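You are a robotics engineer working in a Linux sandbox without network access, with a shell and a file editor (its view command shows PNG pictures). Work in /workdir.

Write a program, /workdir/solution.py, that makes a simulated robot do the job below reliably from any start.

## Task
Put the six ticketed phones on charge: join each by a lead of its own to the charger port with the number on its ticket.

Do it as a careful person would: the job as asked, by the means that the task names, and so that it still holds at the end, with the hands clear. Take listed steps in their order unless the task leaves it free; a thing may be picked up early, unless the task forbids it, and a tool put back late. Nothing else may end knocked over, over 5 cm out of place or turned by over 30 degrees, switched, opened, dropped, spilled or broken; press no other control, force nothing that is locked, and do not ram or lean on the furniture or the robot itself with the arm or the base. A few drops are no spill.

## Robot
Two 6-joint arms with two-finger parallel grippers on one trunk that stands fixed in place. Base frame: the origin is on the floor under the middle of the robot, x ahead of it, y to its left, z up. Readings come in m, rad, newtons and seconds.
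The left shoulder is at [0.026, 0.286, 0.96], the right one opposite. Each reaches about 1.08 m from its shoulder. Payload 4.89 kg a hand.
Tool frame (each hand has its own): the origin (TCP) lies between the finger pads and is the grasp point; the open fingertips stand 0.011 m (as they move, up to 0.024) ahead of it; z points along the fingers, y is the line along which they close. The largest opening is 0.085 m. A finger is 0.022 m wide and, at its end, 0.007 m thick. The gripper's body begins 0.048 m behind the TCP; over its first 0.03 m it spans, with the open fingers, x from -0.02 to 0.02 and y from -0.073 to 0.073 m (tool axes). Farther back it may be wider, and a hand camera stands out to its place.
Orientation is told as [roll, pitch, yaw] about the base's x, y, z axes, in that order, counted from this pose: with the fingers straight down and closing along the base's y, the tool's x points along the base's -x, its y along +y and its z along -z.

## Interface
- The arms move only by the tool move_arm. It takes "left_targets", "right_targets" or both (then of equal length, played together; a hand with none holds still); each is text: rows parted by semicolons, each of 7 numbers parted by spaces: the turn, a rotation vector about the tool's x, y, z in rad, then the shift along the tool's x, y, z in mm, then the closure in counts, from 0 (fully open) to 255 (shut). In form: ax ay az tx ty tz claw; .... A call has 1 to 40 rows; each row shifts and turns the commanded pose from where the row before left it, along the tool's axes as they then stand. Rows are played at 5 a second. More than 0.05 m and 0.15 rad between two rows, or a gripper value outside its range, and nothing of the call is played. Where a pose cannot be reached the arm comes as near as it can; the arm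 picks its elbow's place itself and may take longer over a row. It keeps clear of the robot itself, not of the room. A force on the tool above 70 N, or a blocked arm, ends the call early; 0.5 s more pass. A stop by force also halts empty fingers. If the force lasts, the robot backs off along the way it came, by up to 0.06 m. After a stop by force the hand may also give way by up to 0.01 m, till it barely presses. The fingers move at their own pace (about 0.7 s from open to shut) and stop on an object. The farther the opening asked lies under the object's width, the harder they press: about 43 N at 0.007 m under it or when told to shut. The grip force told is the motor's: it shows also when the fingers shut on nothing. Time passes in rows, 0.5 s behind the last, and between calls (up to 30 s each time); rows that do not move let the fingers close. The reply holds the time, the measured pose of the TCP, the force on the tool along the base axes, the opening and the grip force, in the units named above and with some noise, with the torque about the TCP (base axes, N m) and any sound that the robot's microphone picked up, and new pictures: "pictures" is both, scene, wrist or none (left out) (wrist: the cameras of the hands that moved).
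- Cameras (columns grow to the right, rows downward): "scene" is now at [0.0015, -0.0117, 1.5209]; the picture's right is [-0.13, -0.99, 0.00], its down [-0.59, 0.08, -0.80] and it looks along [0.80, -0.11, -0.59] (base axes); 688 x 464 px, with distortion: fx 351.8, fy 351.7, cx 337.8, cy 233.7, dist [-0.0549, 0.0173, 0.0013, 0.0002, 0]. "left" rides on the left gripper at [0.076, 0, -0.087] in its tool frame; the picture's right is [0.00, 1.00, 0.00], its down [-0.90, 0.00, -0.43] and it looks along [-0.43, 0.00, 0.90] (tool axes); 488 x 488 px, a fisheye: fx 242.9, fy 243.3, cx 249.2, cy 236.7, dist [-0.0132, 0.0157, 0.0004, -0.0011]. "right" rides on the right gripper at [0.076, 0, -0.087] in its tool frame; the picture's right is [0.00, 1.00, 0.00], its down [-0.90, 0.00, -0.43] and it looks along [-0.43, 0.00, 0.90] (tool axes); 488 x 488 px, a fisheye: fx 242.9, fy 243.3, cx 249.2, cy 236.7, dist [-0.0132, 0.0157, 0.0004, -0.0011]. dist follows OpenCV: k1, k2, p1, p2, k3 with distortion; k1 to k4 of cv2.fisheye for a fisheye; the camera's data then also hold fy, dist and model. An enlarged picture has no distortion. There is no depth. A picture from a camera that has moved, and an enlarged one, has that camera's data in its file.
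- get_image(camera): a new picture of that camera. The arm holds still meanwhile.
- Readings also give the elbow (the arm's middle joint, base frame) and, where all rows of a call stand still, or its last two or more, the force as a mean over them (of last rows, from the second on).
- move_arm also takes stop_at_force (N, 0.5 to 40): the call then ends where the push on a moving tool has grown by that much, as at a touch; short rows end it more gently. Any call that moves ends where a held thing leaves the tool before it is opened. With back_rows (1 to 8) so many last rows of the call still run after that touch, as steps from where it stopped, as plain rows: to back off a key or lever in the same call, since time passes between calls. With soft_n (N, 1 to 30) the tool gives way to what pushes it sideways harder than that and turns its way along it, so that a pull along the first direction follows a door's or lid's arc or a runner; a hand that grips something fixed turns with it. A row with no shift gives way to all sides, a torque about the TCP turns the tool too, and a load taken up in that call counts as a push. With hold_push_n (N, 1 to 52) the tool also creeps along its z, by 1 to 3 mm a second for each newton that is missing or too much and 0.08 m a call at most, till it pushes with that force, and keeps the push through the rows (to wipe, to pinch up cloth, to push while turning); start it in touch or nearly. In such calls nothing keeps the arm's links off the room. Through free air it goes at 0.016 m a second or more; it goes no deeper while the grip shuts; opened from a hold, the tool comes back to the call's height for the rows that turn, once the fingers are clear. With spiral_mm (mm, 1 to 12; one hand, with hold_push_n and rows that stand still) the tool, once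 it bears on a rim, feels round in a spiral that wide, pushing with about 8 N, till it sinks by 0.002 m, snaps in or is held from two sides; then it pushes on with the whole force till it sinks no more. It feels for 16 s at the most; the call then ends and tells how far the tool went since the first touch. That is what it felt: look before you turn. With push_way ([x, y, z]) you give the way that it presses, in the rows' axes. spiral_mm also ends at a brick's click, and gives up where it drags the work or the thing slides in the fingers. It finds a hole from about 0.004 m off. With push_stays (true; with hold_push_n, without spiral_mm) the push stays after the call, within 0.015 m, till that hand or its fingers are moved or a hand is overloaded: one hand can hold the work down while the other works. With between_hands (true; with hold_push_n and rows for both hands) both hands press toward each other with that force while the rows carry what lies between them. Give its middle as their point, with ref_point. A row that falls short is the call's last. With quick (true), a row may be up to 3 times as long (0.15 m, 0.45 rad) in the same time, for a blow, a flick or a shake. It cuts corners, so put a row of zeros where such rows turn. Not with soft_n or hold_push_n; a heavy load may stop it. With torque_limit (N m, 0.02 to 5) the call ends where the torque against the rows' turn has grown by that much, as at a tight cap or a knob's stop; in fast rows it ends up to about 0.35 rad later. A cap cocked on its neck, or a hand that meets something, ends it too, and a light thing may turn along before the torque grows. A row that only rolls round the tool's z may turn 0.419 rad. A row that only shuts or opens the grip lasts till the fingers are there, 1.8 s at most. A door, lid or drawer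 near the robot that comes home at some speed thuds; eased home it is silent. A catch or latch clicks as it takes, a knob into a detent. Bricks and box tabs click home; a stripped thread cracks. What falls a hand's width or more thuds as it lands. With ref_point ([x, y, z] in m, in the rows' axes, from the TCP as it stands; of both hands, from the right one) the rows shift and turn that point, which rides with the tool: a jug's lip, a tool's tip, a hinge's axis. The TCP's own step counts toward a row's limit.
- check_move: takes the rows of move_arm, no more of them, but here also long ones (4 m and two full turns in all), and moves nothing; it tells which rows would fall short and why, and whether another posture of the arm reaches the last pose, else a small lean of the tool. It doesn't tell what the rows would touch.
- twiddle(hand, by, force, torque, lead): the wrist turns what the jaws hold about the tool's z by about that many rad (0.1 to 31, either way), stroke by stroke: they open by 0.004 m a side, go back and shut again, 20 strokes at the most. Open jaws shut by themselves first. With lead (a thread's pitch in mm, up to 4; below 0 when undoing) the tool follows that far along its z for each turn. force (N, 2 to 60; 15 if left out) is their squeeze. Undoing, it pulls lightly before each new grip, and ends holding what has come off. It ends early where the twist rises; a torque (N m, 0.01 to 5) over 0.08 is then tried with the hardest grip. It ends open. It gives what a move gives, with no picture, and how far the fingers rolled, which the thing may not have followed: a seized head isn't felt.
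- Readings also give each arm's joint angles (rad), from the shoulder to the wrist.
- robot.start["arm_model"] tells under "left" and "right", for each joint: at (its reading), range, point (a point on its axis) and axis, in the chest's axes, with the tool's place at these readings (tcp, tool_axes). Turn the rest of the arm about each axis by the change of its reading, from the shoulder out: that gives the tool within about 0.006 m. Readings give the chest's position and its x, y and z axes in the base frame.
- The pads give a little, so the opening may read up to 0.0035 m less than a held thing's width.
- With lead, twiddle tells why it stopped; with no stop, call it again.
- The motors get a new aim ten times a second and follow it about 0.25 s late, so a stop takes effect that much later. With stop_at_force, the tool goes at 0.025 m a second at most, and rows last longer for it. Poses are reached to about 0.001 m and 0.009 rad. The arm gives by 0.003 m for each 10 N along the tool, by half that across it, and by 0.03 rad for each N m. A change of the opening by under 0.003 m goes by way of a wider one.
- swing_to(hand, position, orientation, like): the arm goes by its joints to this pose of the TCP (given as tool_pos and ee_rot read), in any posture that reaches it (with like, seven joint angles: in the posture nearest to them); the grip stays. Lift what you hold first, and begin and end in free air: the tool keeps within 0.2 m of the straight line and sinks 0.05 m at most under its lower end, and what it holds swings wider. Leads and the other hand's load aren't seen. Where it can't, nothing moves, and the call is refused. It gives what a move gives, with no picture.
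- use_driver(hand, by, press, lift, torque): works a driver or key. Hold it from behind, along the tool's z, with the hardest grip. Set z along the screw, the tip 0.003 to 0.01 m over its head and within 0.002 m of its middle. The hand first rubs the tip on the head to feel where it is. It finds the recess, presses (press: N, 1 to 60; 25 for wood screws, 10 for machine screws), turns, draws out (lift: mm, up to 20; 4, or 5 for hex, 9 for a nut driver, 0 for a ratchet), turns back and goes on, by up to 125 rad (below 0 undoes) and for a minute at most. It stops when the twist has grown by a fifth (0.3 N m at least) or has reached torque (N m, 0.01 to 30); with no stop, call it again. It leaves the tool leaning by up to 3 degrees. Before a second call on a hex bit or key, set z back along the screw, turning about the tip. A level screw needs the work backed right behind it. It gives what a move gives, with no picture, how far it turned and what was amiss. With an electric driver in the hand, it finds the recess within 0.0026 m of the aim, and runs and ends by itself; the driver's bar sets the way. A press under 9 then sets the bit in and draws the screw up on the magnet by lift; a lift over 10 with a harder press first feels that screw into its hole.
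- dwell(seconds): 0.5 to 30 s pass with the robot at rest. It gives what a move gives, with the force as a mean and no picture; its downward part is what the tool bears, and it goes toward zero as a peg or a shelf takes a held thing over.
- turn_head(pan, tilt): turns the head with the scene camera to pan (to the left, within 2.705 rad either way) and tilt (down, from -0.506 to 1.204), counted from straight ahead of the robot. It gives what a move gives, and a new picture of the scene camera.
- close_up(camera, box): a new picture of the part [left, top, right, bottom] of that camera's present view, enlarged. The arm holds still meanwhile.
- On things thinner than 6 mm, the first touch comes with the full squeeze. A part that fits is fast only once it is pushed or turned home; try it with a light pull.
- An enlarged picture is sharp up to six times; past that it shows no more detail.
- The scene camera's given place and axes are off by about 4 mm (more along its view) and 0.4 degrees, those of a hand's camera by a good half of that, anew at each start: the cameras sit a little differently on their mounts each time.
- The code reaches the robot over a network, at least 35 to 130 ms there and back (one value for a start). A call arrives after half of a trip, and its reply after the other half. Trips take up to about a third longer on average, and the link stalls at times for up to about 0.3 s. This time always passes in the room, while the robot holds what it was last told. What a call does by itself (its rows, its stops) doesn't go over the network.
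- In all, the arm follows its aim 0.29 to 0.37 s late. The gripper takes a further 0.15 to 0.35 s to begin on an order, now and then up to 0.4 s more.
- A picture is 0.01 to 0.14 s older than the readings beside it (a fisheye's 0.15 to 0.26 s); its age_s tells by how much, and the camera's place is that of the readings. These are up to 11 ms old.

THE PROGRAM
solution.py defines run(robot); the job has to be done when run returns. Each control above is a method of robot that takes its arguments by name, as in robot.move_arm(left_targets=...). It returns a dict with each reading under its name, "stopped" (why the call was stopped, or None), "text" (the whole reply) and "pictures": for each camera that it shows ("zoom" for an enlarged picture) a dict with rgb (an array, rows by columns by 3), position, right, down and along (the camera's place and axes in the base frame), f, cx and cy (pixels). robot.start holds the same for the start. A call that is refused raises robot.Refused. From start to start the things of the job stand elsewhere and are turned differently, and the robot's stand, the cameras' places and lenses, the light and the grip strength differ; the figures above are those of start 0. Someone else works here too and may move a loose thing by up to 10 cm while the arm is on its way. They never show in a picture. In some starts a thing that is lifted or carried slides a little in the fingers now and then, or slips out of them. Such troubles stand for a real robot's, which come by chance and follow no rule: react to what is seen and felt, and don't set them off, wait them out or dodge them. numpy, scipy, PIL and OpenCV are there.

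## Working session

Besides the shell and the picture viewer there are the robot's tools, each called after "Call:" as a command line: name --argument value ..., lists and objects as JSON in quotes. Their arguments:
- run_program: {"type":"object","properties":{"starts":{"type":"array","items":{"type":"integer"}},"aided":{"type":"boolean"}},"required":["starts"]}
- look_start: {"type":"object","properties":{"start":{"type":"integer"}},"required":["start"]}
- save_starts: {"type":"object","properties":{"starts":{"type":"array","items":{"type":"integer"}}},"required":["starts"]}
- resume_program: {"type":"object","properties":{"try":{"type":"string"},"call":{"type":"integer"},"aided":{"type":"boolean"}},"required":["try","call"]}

Start 0 reads:
time: 0.0
left_tool_pos: [0.5366, 0.1626, 1.0836]
left_ee_rot: [0.0, 0.0, 0.0]
left_force: [-0.5, 0.1, 0.0]
left_moment: [0.0, 0.02, -0.03]
left_opening: 0.0854
left_grip_force: 0.1
left_joint angles: [0.246, 0.087, 0.0, 1.632, 1.719, 1.571, 0.246]
left_elbow: [0.0949, 0.4052, 1.3824]
right_tool_pos: [0.4961, -0.2609, 1.0612]
right_ee_rot: [0.0, 0.0, 0.0]
right_force: [0.1, 0.0, 0.4]
right_moment: [-0.01, 0.01, 0.01]
right_opening: 0.085
right_grip_force: 0.2
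right_joint angles: [0.058, -0.093, 0.0, 1.869, 1.777, 1.571, 0.058]
right_elbow: [0.0223, -0.4191, 1.3841]
chest position: [0.0, -0.0, 0.9601]
chest axes: [[1.0, 0.0, 0.0], [0.0, 1.0, 0.0], [0.0, 0.0, 1.0]]
head pan, tilt: [-0.133, 0.635]
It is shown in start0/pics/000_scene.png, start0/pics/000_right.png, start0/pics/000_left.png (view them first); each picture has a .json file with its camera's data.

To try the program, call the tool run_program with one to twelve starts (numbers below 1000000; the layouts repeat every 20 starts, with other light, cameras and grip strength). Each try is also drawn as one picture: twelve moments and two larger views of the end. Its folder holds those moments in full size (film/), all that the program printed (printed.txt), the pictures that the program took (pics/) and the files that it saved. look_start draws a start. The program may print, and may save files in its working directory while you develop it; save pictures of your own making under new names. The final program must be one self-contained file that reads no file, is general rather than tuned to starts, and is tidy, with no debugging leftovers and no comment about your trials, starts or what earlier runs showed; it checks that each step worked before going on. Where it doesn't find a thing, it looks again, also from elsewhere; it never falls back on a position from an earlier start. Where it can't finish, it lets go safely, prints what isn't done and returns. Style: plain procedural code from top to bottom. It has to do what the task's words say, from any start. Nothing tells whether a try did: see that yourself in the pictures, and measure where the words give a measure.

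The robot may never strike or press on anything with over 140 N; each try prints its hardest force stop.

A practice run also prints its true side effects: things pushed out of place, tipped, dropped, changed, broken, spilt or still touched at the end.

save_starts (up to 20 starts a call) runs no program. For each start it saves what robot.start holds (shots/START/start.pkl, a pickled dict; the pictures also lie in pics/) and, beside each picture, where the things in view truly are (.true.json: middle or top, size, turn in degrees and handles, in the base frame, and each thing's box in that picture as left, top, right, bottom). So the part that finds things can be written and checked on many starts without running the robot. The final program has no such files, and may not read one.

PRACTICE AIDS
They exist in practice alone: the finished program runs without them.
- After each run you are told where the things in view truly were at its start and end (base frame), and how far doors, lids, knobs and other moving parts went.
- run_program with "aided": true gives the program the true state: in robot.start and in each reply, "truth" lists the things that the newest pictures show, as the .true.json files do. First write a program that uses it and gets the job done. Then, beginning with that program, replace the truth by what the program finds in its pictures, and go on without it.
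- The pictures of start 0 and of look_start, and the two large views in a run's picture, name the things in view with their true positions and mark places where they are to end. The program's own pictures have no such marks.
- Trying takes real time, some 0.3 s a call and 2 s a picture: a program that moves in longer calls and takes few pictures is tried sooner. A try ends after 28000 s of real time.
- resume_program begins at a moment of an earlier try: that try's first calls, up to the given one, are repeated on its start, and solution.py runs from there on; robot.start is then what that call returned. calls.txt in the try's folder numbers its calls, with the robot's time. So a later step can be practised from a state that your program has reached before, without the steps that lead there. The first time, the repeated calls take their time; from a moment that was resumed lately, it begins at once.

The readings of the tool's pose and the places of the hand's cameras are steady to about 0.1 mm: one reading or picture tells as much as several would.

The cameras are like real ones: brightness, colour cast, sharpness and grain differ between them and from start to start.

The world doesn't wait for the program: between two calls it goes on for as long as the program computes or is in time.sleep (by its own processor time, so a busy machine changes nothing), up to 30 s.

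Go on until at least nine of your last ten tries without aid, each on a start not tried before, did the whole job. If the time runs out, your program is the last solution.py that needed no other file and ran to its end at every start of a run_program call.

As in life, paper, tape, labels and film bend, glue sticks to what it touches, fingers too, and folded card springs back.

```bash
cd /workdir; ls -laR . | head -50; cat start0/pics/*.json; nproc; free -g; python3 -c "import cv2, numpy, scipy; print(cv2.__version__, numpy.__version__, scipy.__version__)"
```

```text
.:
total 16
drwxr-xr-x  4 agent agent 4096 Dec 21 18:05 .
drwxr-xr-x 22 root  root  4096 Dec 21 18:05 ..
drwxr-xr-x  2 agent agent 4096 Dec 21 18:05 pics
drwxr-xr-x  3 agent agent 4096 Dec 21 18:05 start0

./pics:
total 8
drwxr-xr-x 2 agent agent 4096 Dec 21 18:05 .
drwxr-xr-x 4 agent agent 4096 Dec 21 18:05 ..

./start0:
total 12
drwxr-xr-x 3 agent agent 4096 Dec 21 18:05 .
drwxr-xr-x 4 agent agent 4096 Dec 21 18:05 ..
drwxr-xr-x 2 agent agent 4096 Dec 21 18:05 pics

./start0/pics:
total 1008
drwxr-xr-x 2 agent agent   4096 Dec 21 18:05 .
drwxr-xr-x 3 agent agent   4096 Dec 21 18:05 ..
-rw-r--r-- 1 agent agent    268 Jan  1  1970 000_left.json
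-rw-r--r-- 1 agent agent 307244 Jan  1  1970 000_left.png
-rw-r--r-- 1 agent agent    270 Jan  1  1970 000_right.json
-rw-r--r-- 1 agent agent 301949 Jan  1  1970 000_right.png
-rw-r--r-- 1 agent agent    274 Jan  1  1970 000_scene.json
-rw-r--r-- 1 agent agent 395284 Jan  1  1970 000_scene.png
{"position": [0.461, 0.1629, 1.1705], "right": [-0.0011, 1.0, 0.0006], "down": [0.902, 0.0007, 0.4318], "along": [0.4318, 0.001, -0.902], "f": 242.9, "cx": 249.2, "cy": 236.7, "fy": 243.3, "dist": [-0.0132, 0.0157, 0.0004, -0.0011], "model": "fisheye", "age_s": 0.183}{"position": [0.4202, -0.2603, 1.148], "right": [-0.0008, 1.0, 0.0008], "down": [0.902, 0.0004, 0.4317], "along": [0.4317, 0.0012, -0.902], "f": 242.9, "cx": 249.2, "cy": 236.7, "fy": 243.3, "dist": [-0.0132, 0.0157, 0.0004, -0.0011], "model": "fisheye", "age_s": 0.177}{"position": [0.0015, -0.0117, 1.5209], "right": [-0.133, -0.9911, 0.0], "down": [-0.5888, 0.079, -0.8044], "along": [0.7973, -0.107, -0.5941], "f": 351.8, "cx": 337.8, "cy": 233.7, "fy": 351.7, "dist": [-0.0549, 0.0173, 0.0013, 0.0002, 0], "model": "radial", "age_s": 0.03}2
               total        used        free      shared  buff/cache   available
Mem:               3           0           3           0           0           3
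Swap:              0           0           0
4.12.0 2.3.5 1.16.1
```

View /workdir/start0/pics/000_scene.png

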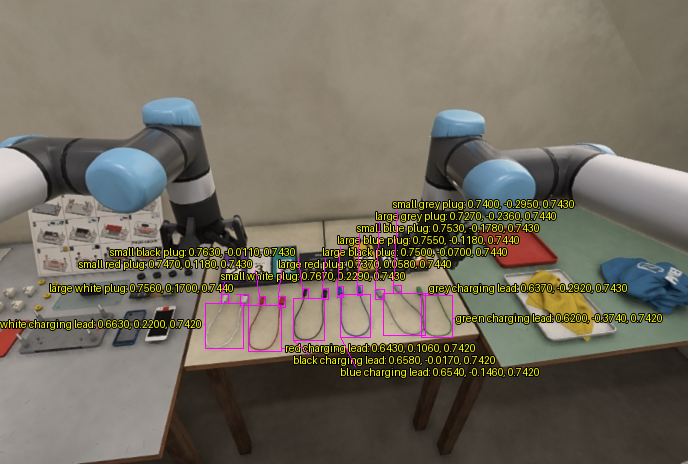

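View /workdir/start0/pics/000_right.png

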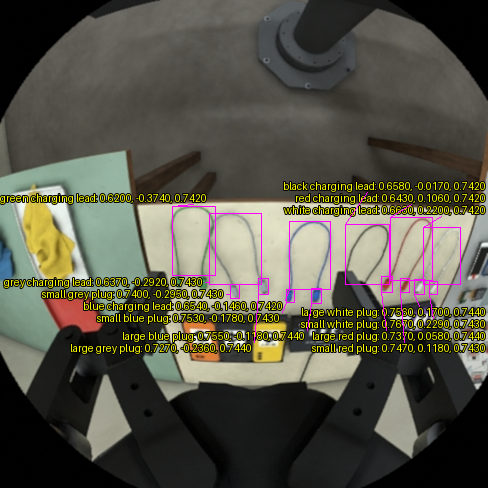

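View /workdir/start0/pics/000_left.png

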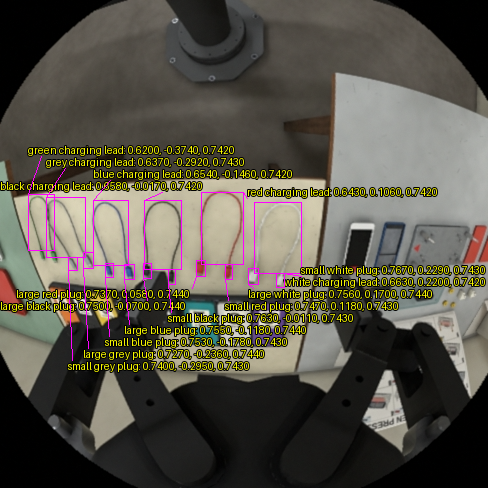

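Call:
save_starts --starts '[0,1,2,3,4,5,6,7,8,9,10,11,12,13,14,15,16,17,18,19]'

```text
shots/0: start.pkl, pics/000_scene.true.json, pics/000_right.true.json, pics/000_left.true.json
shots/1: start.pkl, pics/000_scene.true.json, pics/000_right.true.json, pics/000_left.true.json
shots/2: start.pkl, pics/000_scene.true.json, pics/000_right.true.json, pics/000_left.true.json
shots/3: start.pkl, pics/000_scene.true.json, pics/000_right.true.json, pics/000_left.true.json
shots/4: start.pkl, pics/000_scene.true.json, pics/000_right.true.json, pics/000_left.true.json
shots/5: start.pkl, pics/000_scene.true.json, pics/000_right.true.json, pics/000_left.true.json
shots/6: start.pkl, pics/000_scene.true.json, pics/000_right.true.json, pics/000_left.true.json
shots/7: start.pkl, pics/000_scene.true.json, pics/000_right.true.json, pics/000_left.true.json
shots/8: start.pkl, pics/000_scene.true.json, pics/000_right.true.json, pics/000_left.true.json
shots/9: start.pkl, pics/000_scene.true.json, pics/000_right.true.json, pics/000_left.true.json
shots/10: start.pkl, pics/000_scene.true.json, pics/000_right.true.json, pics/000_left.true.json
shots/11: start.pkl, pics/000_scene.true.json, pics/000_right.true.json, pics/000_left.true.json
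shots/12: start.pkl, pics/000_scene.true.json, pics/000_right.true.json, pics/000_left.true.json
shots/13: start.pkl, pics/000_scene.true.json, pics/000_right.true.json, pics/000_left.true.json
shots/14: start.pkl, pics/000_scene.true.json, pics/000_right.true.json, pics/000_left.true.json
shots/15: start.pkl, pics/000_scene.true.json, pics/000_right.true.json, pics/000_left.true.json
shots/16: start.pkl, pics/000_scene.true.json, pics/000_right.true.json, pics/000_left.true.json
shots/17: start.pkl, pics/000_scene.true.json, pics/000_right.true.json, pics/000_left.true.json
shots/18: start.pkl, pics/000_scene.true.json, pics/000_right.true.json, pics/000_left.true.json
shots/19: start.pkl, pics/000_scene.true.json, pics/000_right.true.json, pics/000_left.true.json
```

```bash
cd /workdir; ls shots/0 shots/0/pics; cat shots/0/pics/000_scene.true.json; echo; python3 -c "
import pickle
s=pickle.load(open('shots/0/start.pkl','rb'))
for k,v in s.items():
    if k=='pictures':
        for c,p in v.items(): print(c,{a:(b.shape if a=='rgb' else b) for a,b in p.items()})
    else: print(k,':',v)
"
```

```text
shots/0:
pics
start.pkl

shots/0/pics:
000_left.json
000_left.png
000_left.true.json
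000_right.json
000_right.png
000_right.true.json
000_scene.json
000_scene.png
000_scene.true.json
{"time_s": 0.0, "things": [{"name": "white charging lead", "centre": [0.663, 0.22, 0.742], "corners": [[0.602, 0.21, 0.742], [0.738, 0.174, 0.744], [0.75, 0.233, 0.743], [0.61, 0.256, 0.742]], "top_z": 0.744, "box": [205, 303, 243, 348]}, {"name": "large white plug", "centre": [0.756, 0.17, 0.744], "size": [0.016, 0.008, 0.042], "yaw": -102.0, "tilt": 90, "foot_top_z": [0.74, 0.748], "box": [240, 294, 248, 305]}, {"name": "small white plug", "centre": [0.767, 0.229, 0.743], "size": [0.012, 0.007, 0.04], "yaw": -102.0, "tilt": 90, "foot_top_z": [0.74, 0.747], "box": [221, 294, 228, 303]}, {"name": "red charging lead", "centre": [0.643, 0.106, 0.742], "corners": [[0.58, 0.094, 0.742], [0.718, 0.062, 0.744], [0.729, 0.121, 0.743], [0.589, 0.14, 0.742]], "top_z": 0.744, "box": [248, 305, 281, 351]}, {"name": "large red plug", "centre": [0.737, 0.058, 0.744], "size": [0.016, 0.008, 0.042], "yaw": -100.0, "tilt": 90, "foot_top_z": [0.74, 0.748], "box": [278, 296, 285, 307]}, {"name": "small red plug", "centre": [0.747, 0.118, 0.743], "size": [0.012, 0.007, 0.04], "yaw": -100.0, "tilt": 90, "foot_top_z": [0.74, 0.747], "box": [259, 296, 265, 305]}, {"name": "black charging lead", "centre": [0.658, -0.017, 0.742], "corners": [[0.599, -0.029, 0.742], [0.731, -0.065, 0.744], [0.745, -0.007, 0.743], [0.606, 0.02, 0.742]], "top_z": 0.744, "box": [293, 298, 324, 340]}, {"name": "large black plug", "centre": [0.75, -0.07, 0.744], "size": [0.016, 0.008, 0.042], "yaw": -104.0, "tilt": 90, "foot_top_z": [0.74, 0.748], "box": [322, 288, 328, 299]}, {"name": "small black plug", "centre": [0.763, -0.011, 0.743], "size": [0.012, 0.007, 0.04], "yaw": -104.0, "tilt": 90, "foot_top_z": [0.74, 0.747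], "box": [302, 288, 308, 298]}, {"name": "blue charging lead", "centre": [0.654, -0.146, 0.742], "corners": [[0.597, -0.119, 0.742], [0.599, -0.171, 0.742], [0.735, -0.177, 0.743], [0.736, -0.117, 0.744]], "top_z": 0.744, "box": [340, 294, 370, 337]}, {"name": "large blue plug", "centre": [0.755, -0.118, 0.744], "size": [0.016, 0.008, 0.042], "yaw": -91.0, "tilt": 90, "foot_top_z": [0.74, 0.748], "box": [337, 286, 343, 297]}, {"name": "small blue plug", "centre": [0.753, -0.178, 0.743], "size": [0.012, 0.007, 0.04], "yaw": -91.0, "tilt": 90, "foot_top_z": [0.74, 0.747], "box": [357, 285, 362, 295]}, {"name": "grey charging lead", "centre": [0.637, -0.292, 0.743], "corners": [[0.576, -0.28, 0.742], [0.59, -0.33, 0.745], [0.723, -0.3, 0.743], [0.709, -0.241, 0.744]], "top_z": 0.745, "box": [383, 293, 425, 335]}, {"name": "large grey plug", "centre": [0.727, -0.236, 0.744], "size": [0.016, 0.008, 0.042], "yaw": -73.0, "tilt": 90, "foot_top_z": [0.74, 0.748], "box": [375, 289, 384, 299]}, {"name": "small grey plug", "centre": [0.74, -0.295, 0.743], "size": [0.012, 0.007, 0.04], "yaw": -74.0, "tilt": 90, "foot_top_z": [0.74, 0.747], "box": [393, 285, 401, 293]}, {"name": "green charging lead", "centre": [0.62, -0.374, 0.742], "corners": [[0.565, -0.395, 0.742], [0.701, -0.411, 0.743], [0.702, -0.359, 0.744], [0.568, -0.336, 0.742]], "top_z": 0.744, "box": [421, 295, 452, 337]}]}
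stopped : None
text : time: 0.0
left_tool_pos: [0.5366, 0.1626, 1.0836]
left_ee_rot: [0.0, 0.0, 0.0]
left_force: [-0.5, 0.1, 0.0]
left_moment: [0.0, 0.02, -0.03]
left_opening: 0.0854
left_grip_force: 0.1
left_joint angles: [0.246, 0.087, 0.0, 1.632, 1.719, 1.571, 0.246]
left_elbow: [0.0949, 0.4052, 1.3824]
right_tool_pos: [0.4961, -0.2609, 1.0612]
right_ee_rot: [0.0, 0.0, 0.0]
right_force: [0.1, 0.0, 0.4]
right_moment: [-0.01, 0.01, 0.01]
right_opening: 0.085
right_grip_force: 0.2
right_joint angles: [0.058, -0.093, 0.0, 1.869, 1.777, 1.571, 0.058]
right_elbow: [0.0223, -0.4191, 1.3841]
chest position: [0.0, -0.0, 0.9601]
chest axes: [[1.0, 0.0, 0.0], [0.0, 1.0, 0.0], [0.0, 0.0, 1.0]]
head pan, tilt: [-0.133, 0.635]
time : 0.0
left_tool_pos : [0.5366, 0.1626, 1.0836]
left_ee_rot : [0.0, 0.0, 0.0]
left_force : [-0.5, 0.1, 0.0]
left_moment : [0.0, 0.02, -0.03]
left_opening : 0.0854
left_grip_force : 0.1
left_joint angles : [0.246, 0.087, 0.0, 1.632, 1.719, 1.571, 0.246]
left_elbow : [0.0949, 0.4052, 1.3824]
right_tool_pos : [0.4961, -0.2609, 1.0612]
right_ee_rot : [0.0, 0.0, 0.0]
right_force : [0.1, 0.0, 0.4]
right_moment : [-0.01, 0.01, 0.01]
right_opening : 0.085
right_grip_force : 0.2
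right_joint angles : [0.058, -0.093, 0.0, 1.869, 1.777, 1.571, 0.058]
right_elbow : [0.0223, -0.4191, 1.3841]
chest position : [0.0, -0.0, 0.9601]
chest axes : [[1.0, 0.0, 0.0], [0.0, 1.0, 0.0], [0.0, 0.0, 1.0]]
head pan, tilt : [-0.133, 0.635]
scene {'position': array([ 1.5000e-03, -1.1700e-02,  1.5209e+00]), 'right': array([-0.133 , -0.9911,  0.    ]), 'down': array([-0.5888,  0.079 , -0.8044]), 'along': array([ 0.7973, -0.107 , -0.5941]), 'f': 351.8, 'cx': 337.8, 'cy': 233.7, 'fy': 351.7, 'dist': array([-0.0549,  0.0173,  0.0013,  0.0002,  0.    ]), 'model': 'radial', 'age_s': 0.03, 'rgb': (464, 688, 3)}
right {'position': array([ 0.4202, -0.2603,  1.148 ]), 'right': array([-8.e-04,  1.e+00,  8.e-04]), 'down': array([9.020e-01, 4.000e-04, 4.317e-01]), 'along': array([ 0.4317,  0.0012, -0.902 ]), 'f': 242.9, 'cx': 249.2, 'cy': 236.7, 'fy': 243.3, 'dist': array([-0.0132,  0.0157,  0.0004, -0.0011]), 'model': 'fisheye', 'age_s': 0.177, 'rgb': (488, 488, 3)}
left {'position': array([0.461 , 0.1629, 1.1705]), 'right': array([-1.1e-03,  1.0e+00,  6.0e-04]), 'down': array([9.020e-01, 7.000e-04, 4.318e-01]), 'along': array([ 0.4318,  0.001 , -0.902 ]), 'f': 242.9, 'cx': 249.2, 'cy': 236.7, 'fy': 243.3, 'dist': array([-0.0132,  0.0157,  0.0004, -0.0011]), 'model': 'fisheye', 'age_s': 0.183, 'rgb': (488, 488, 3)}
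arm_model : {'left': {'at': [0.24522, 0.08709, 0.0, 1.63171, 1.71897, 1.57062, 0.24539], 'range': [[-2.96706, 2.96706], [-1.65806, 1.95477], [0.0, 0.0], [0.03491, 2.86234], [-1.15192, 4.76475], [-2.96706, 2.96706], [-3.05433, 3.05433]], 'point': [[0.06, 0.42, 0.0], [0.0265, 0.2861, 0.0], [0.0265, 0.2861, 0.0], [0.0941, 0.4042, 0.4234], [0.4703, 0.3101, 0.3656], [0.4394, 0.1869, 0.3656], [0.5365, 0.1626, 0.2657]], 'axis': [[0.0, 0.0, -1.0], [0.2428, 0.9701, 0.0], [0.0, 0.0, 0.0], [0.2428, 0.9701, 0.0], [-0.2428, -0.9701, 0.0], [0.9701, -0.2428, 0.0004], [-0.0003, 0.0003, 1.0]], 'slides': [False, False, False, False, False, False, False], 'tcp': [0.5365, 0.1625, 0.1236], 'tool_axes': [[-1.0, -0.0002, -0.0003], [-0.0002, 1.0, -0.0003], [0.0003, -0.0003, -1.0]]}, 'right': {'at': [0.05672, -0.09268, 0.0, 1.86872, 1.77587, 1.5708, 0.05672], 'range': [[-2.96706, 2.96706], [-1.65806, 1.95477], [0.0, 0.0], [0.03491, 2.86234], [-1.15192, 4.76475], [-2.96706, 2.96706], [-3.05433, 3.05433]], 'point': [[0.06, -0.42, 0.0], [0.0522, -0.2822, 0.0], [0.0522, -0.2822, 0.0], [0.0203, -0.4152, 0.4232], [0.4035, -0.3935, 0.3433], [0.3963, -0.2667, 0.3433], [0.4961, -0.261, 0.2433]], 'axis': [[0.0, 0.0, 1.0], [-0.0568, 0.9984, 0.0], [0.0, 0.0, 0.0], [-0.0568, 0.9984, 0.0], [0.0568, -0.9984, 0.0], [-0.9984, -0.0568, 0.0], [0.0, 0.0001, -1.0]], 'slides': [False, False, False, False, False, False, False], 'tcp': [0.4961, -0.261, 0.1013], 'tool_axes': [[-1.0, 0.0, 0.0], [0.0, 1.0, 0.0001], [0.0, 0.0001, -1.0]]}}
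```

View /workdir/shots/0/pics/000_scene.png

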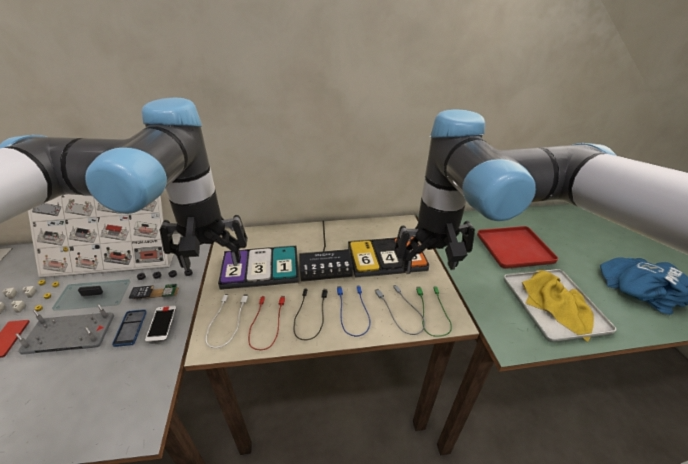

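```bash
cd /workdir; mkdir -p work; python3 -c "
from PIL import Image
import numpy as np
for part in range(2):
    W=Image.new('RGB',(688*3,464*4))
    for j in range(10):
        i=part*10+j
        im=Image.open(f'shots/{i}/pics/000_scene.png')
        W.paste(im,((j%3)*688,(j//3)*464))
    W.save(f'work/all{part}.png')
im=Image.open('shots/0/pics/000_scene.png').crop((180,220,490,380)).resize((1550,800),Image.LANCZOS).save('work/z0.png')
"
python3 -c "
import json,glob
names=set()
for f in glob.glob('/workdir/shots/*/pics/*.true.json'):
    for t in json.load(open(f))['things']: names.add(t['name'])
print(sorted(names))
"
```

```text
['black charging lead', 'blue charging lead', 'green charging lead', 'grey charging lead', 'large black plug', 'large blue plug', 'large grey plug', 'large red plug', 'large white plug', 'red charging lead', 'small black plug', 'small blue plug', 'small grey plug', 'small red plug', 'small white plug', 'white charging lead']
```

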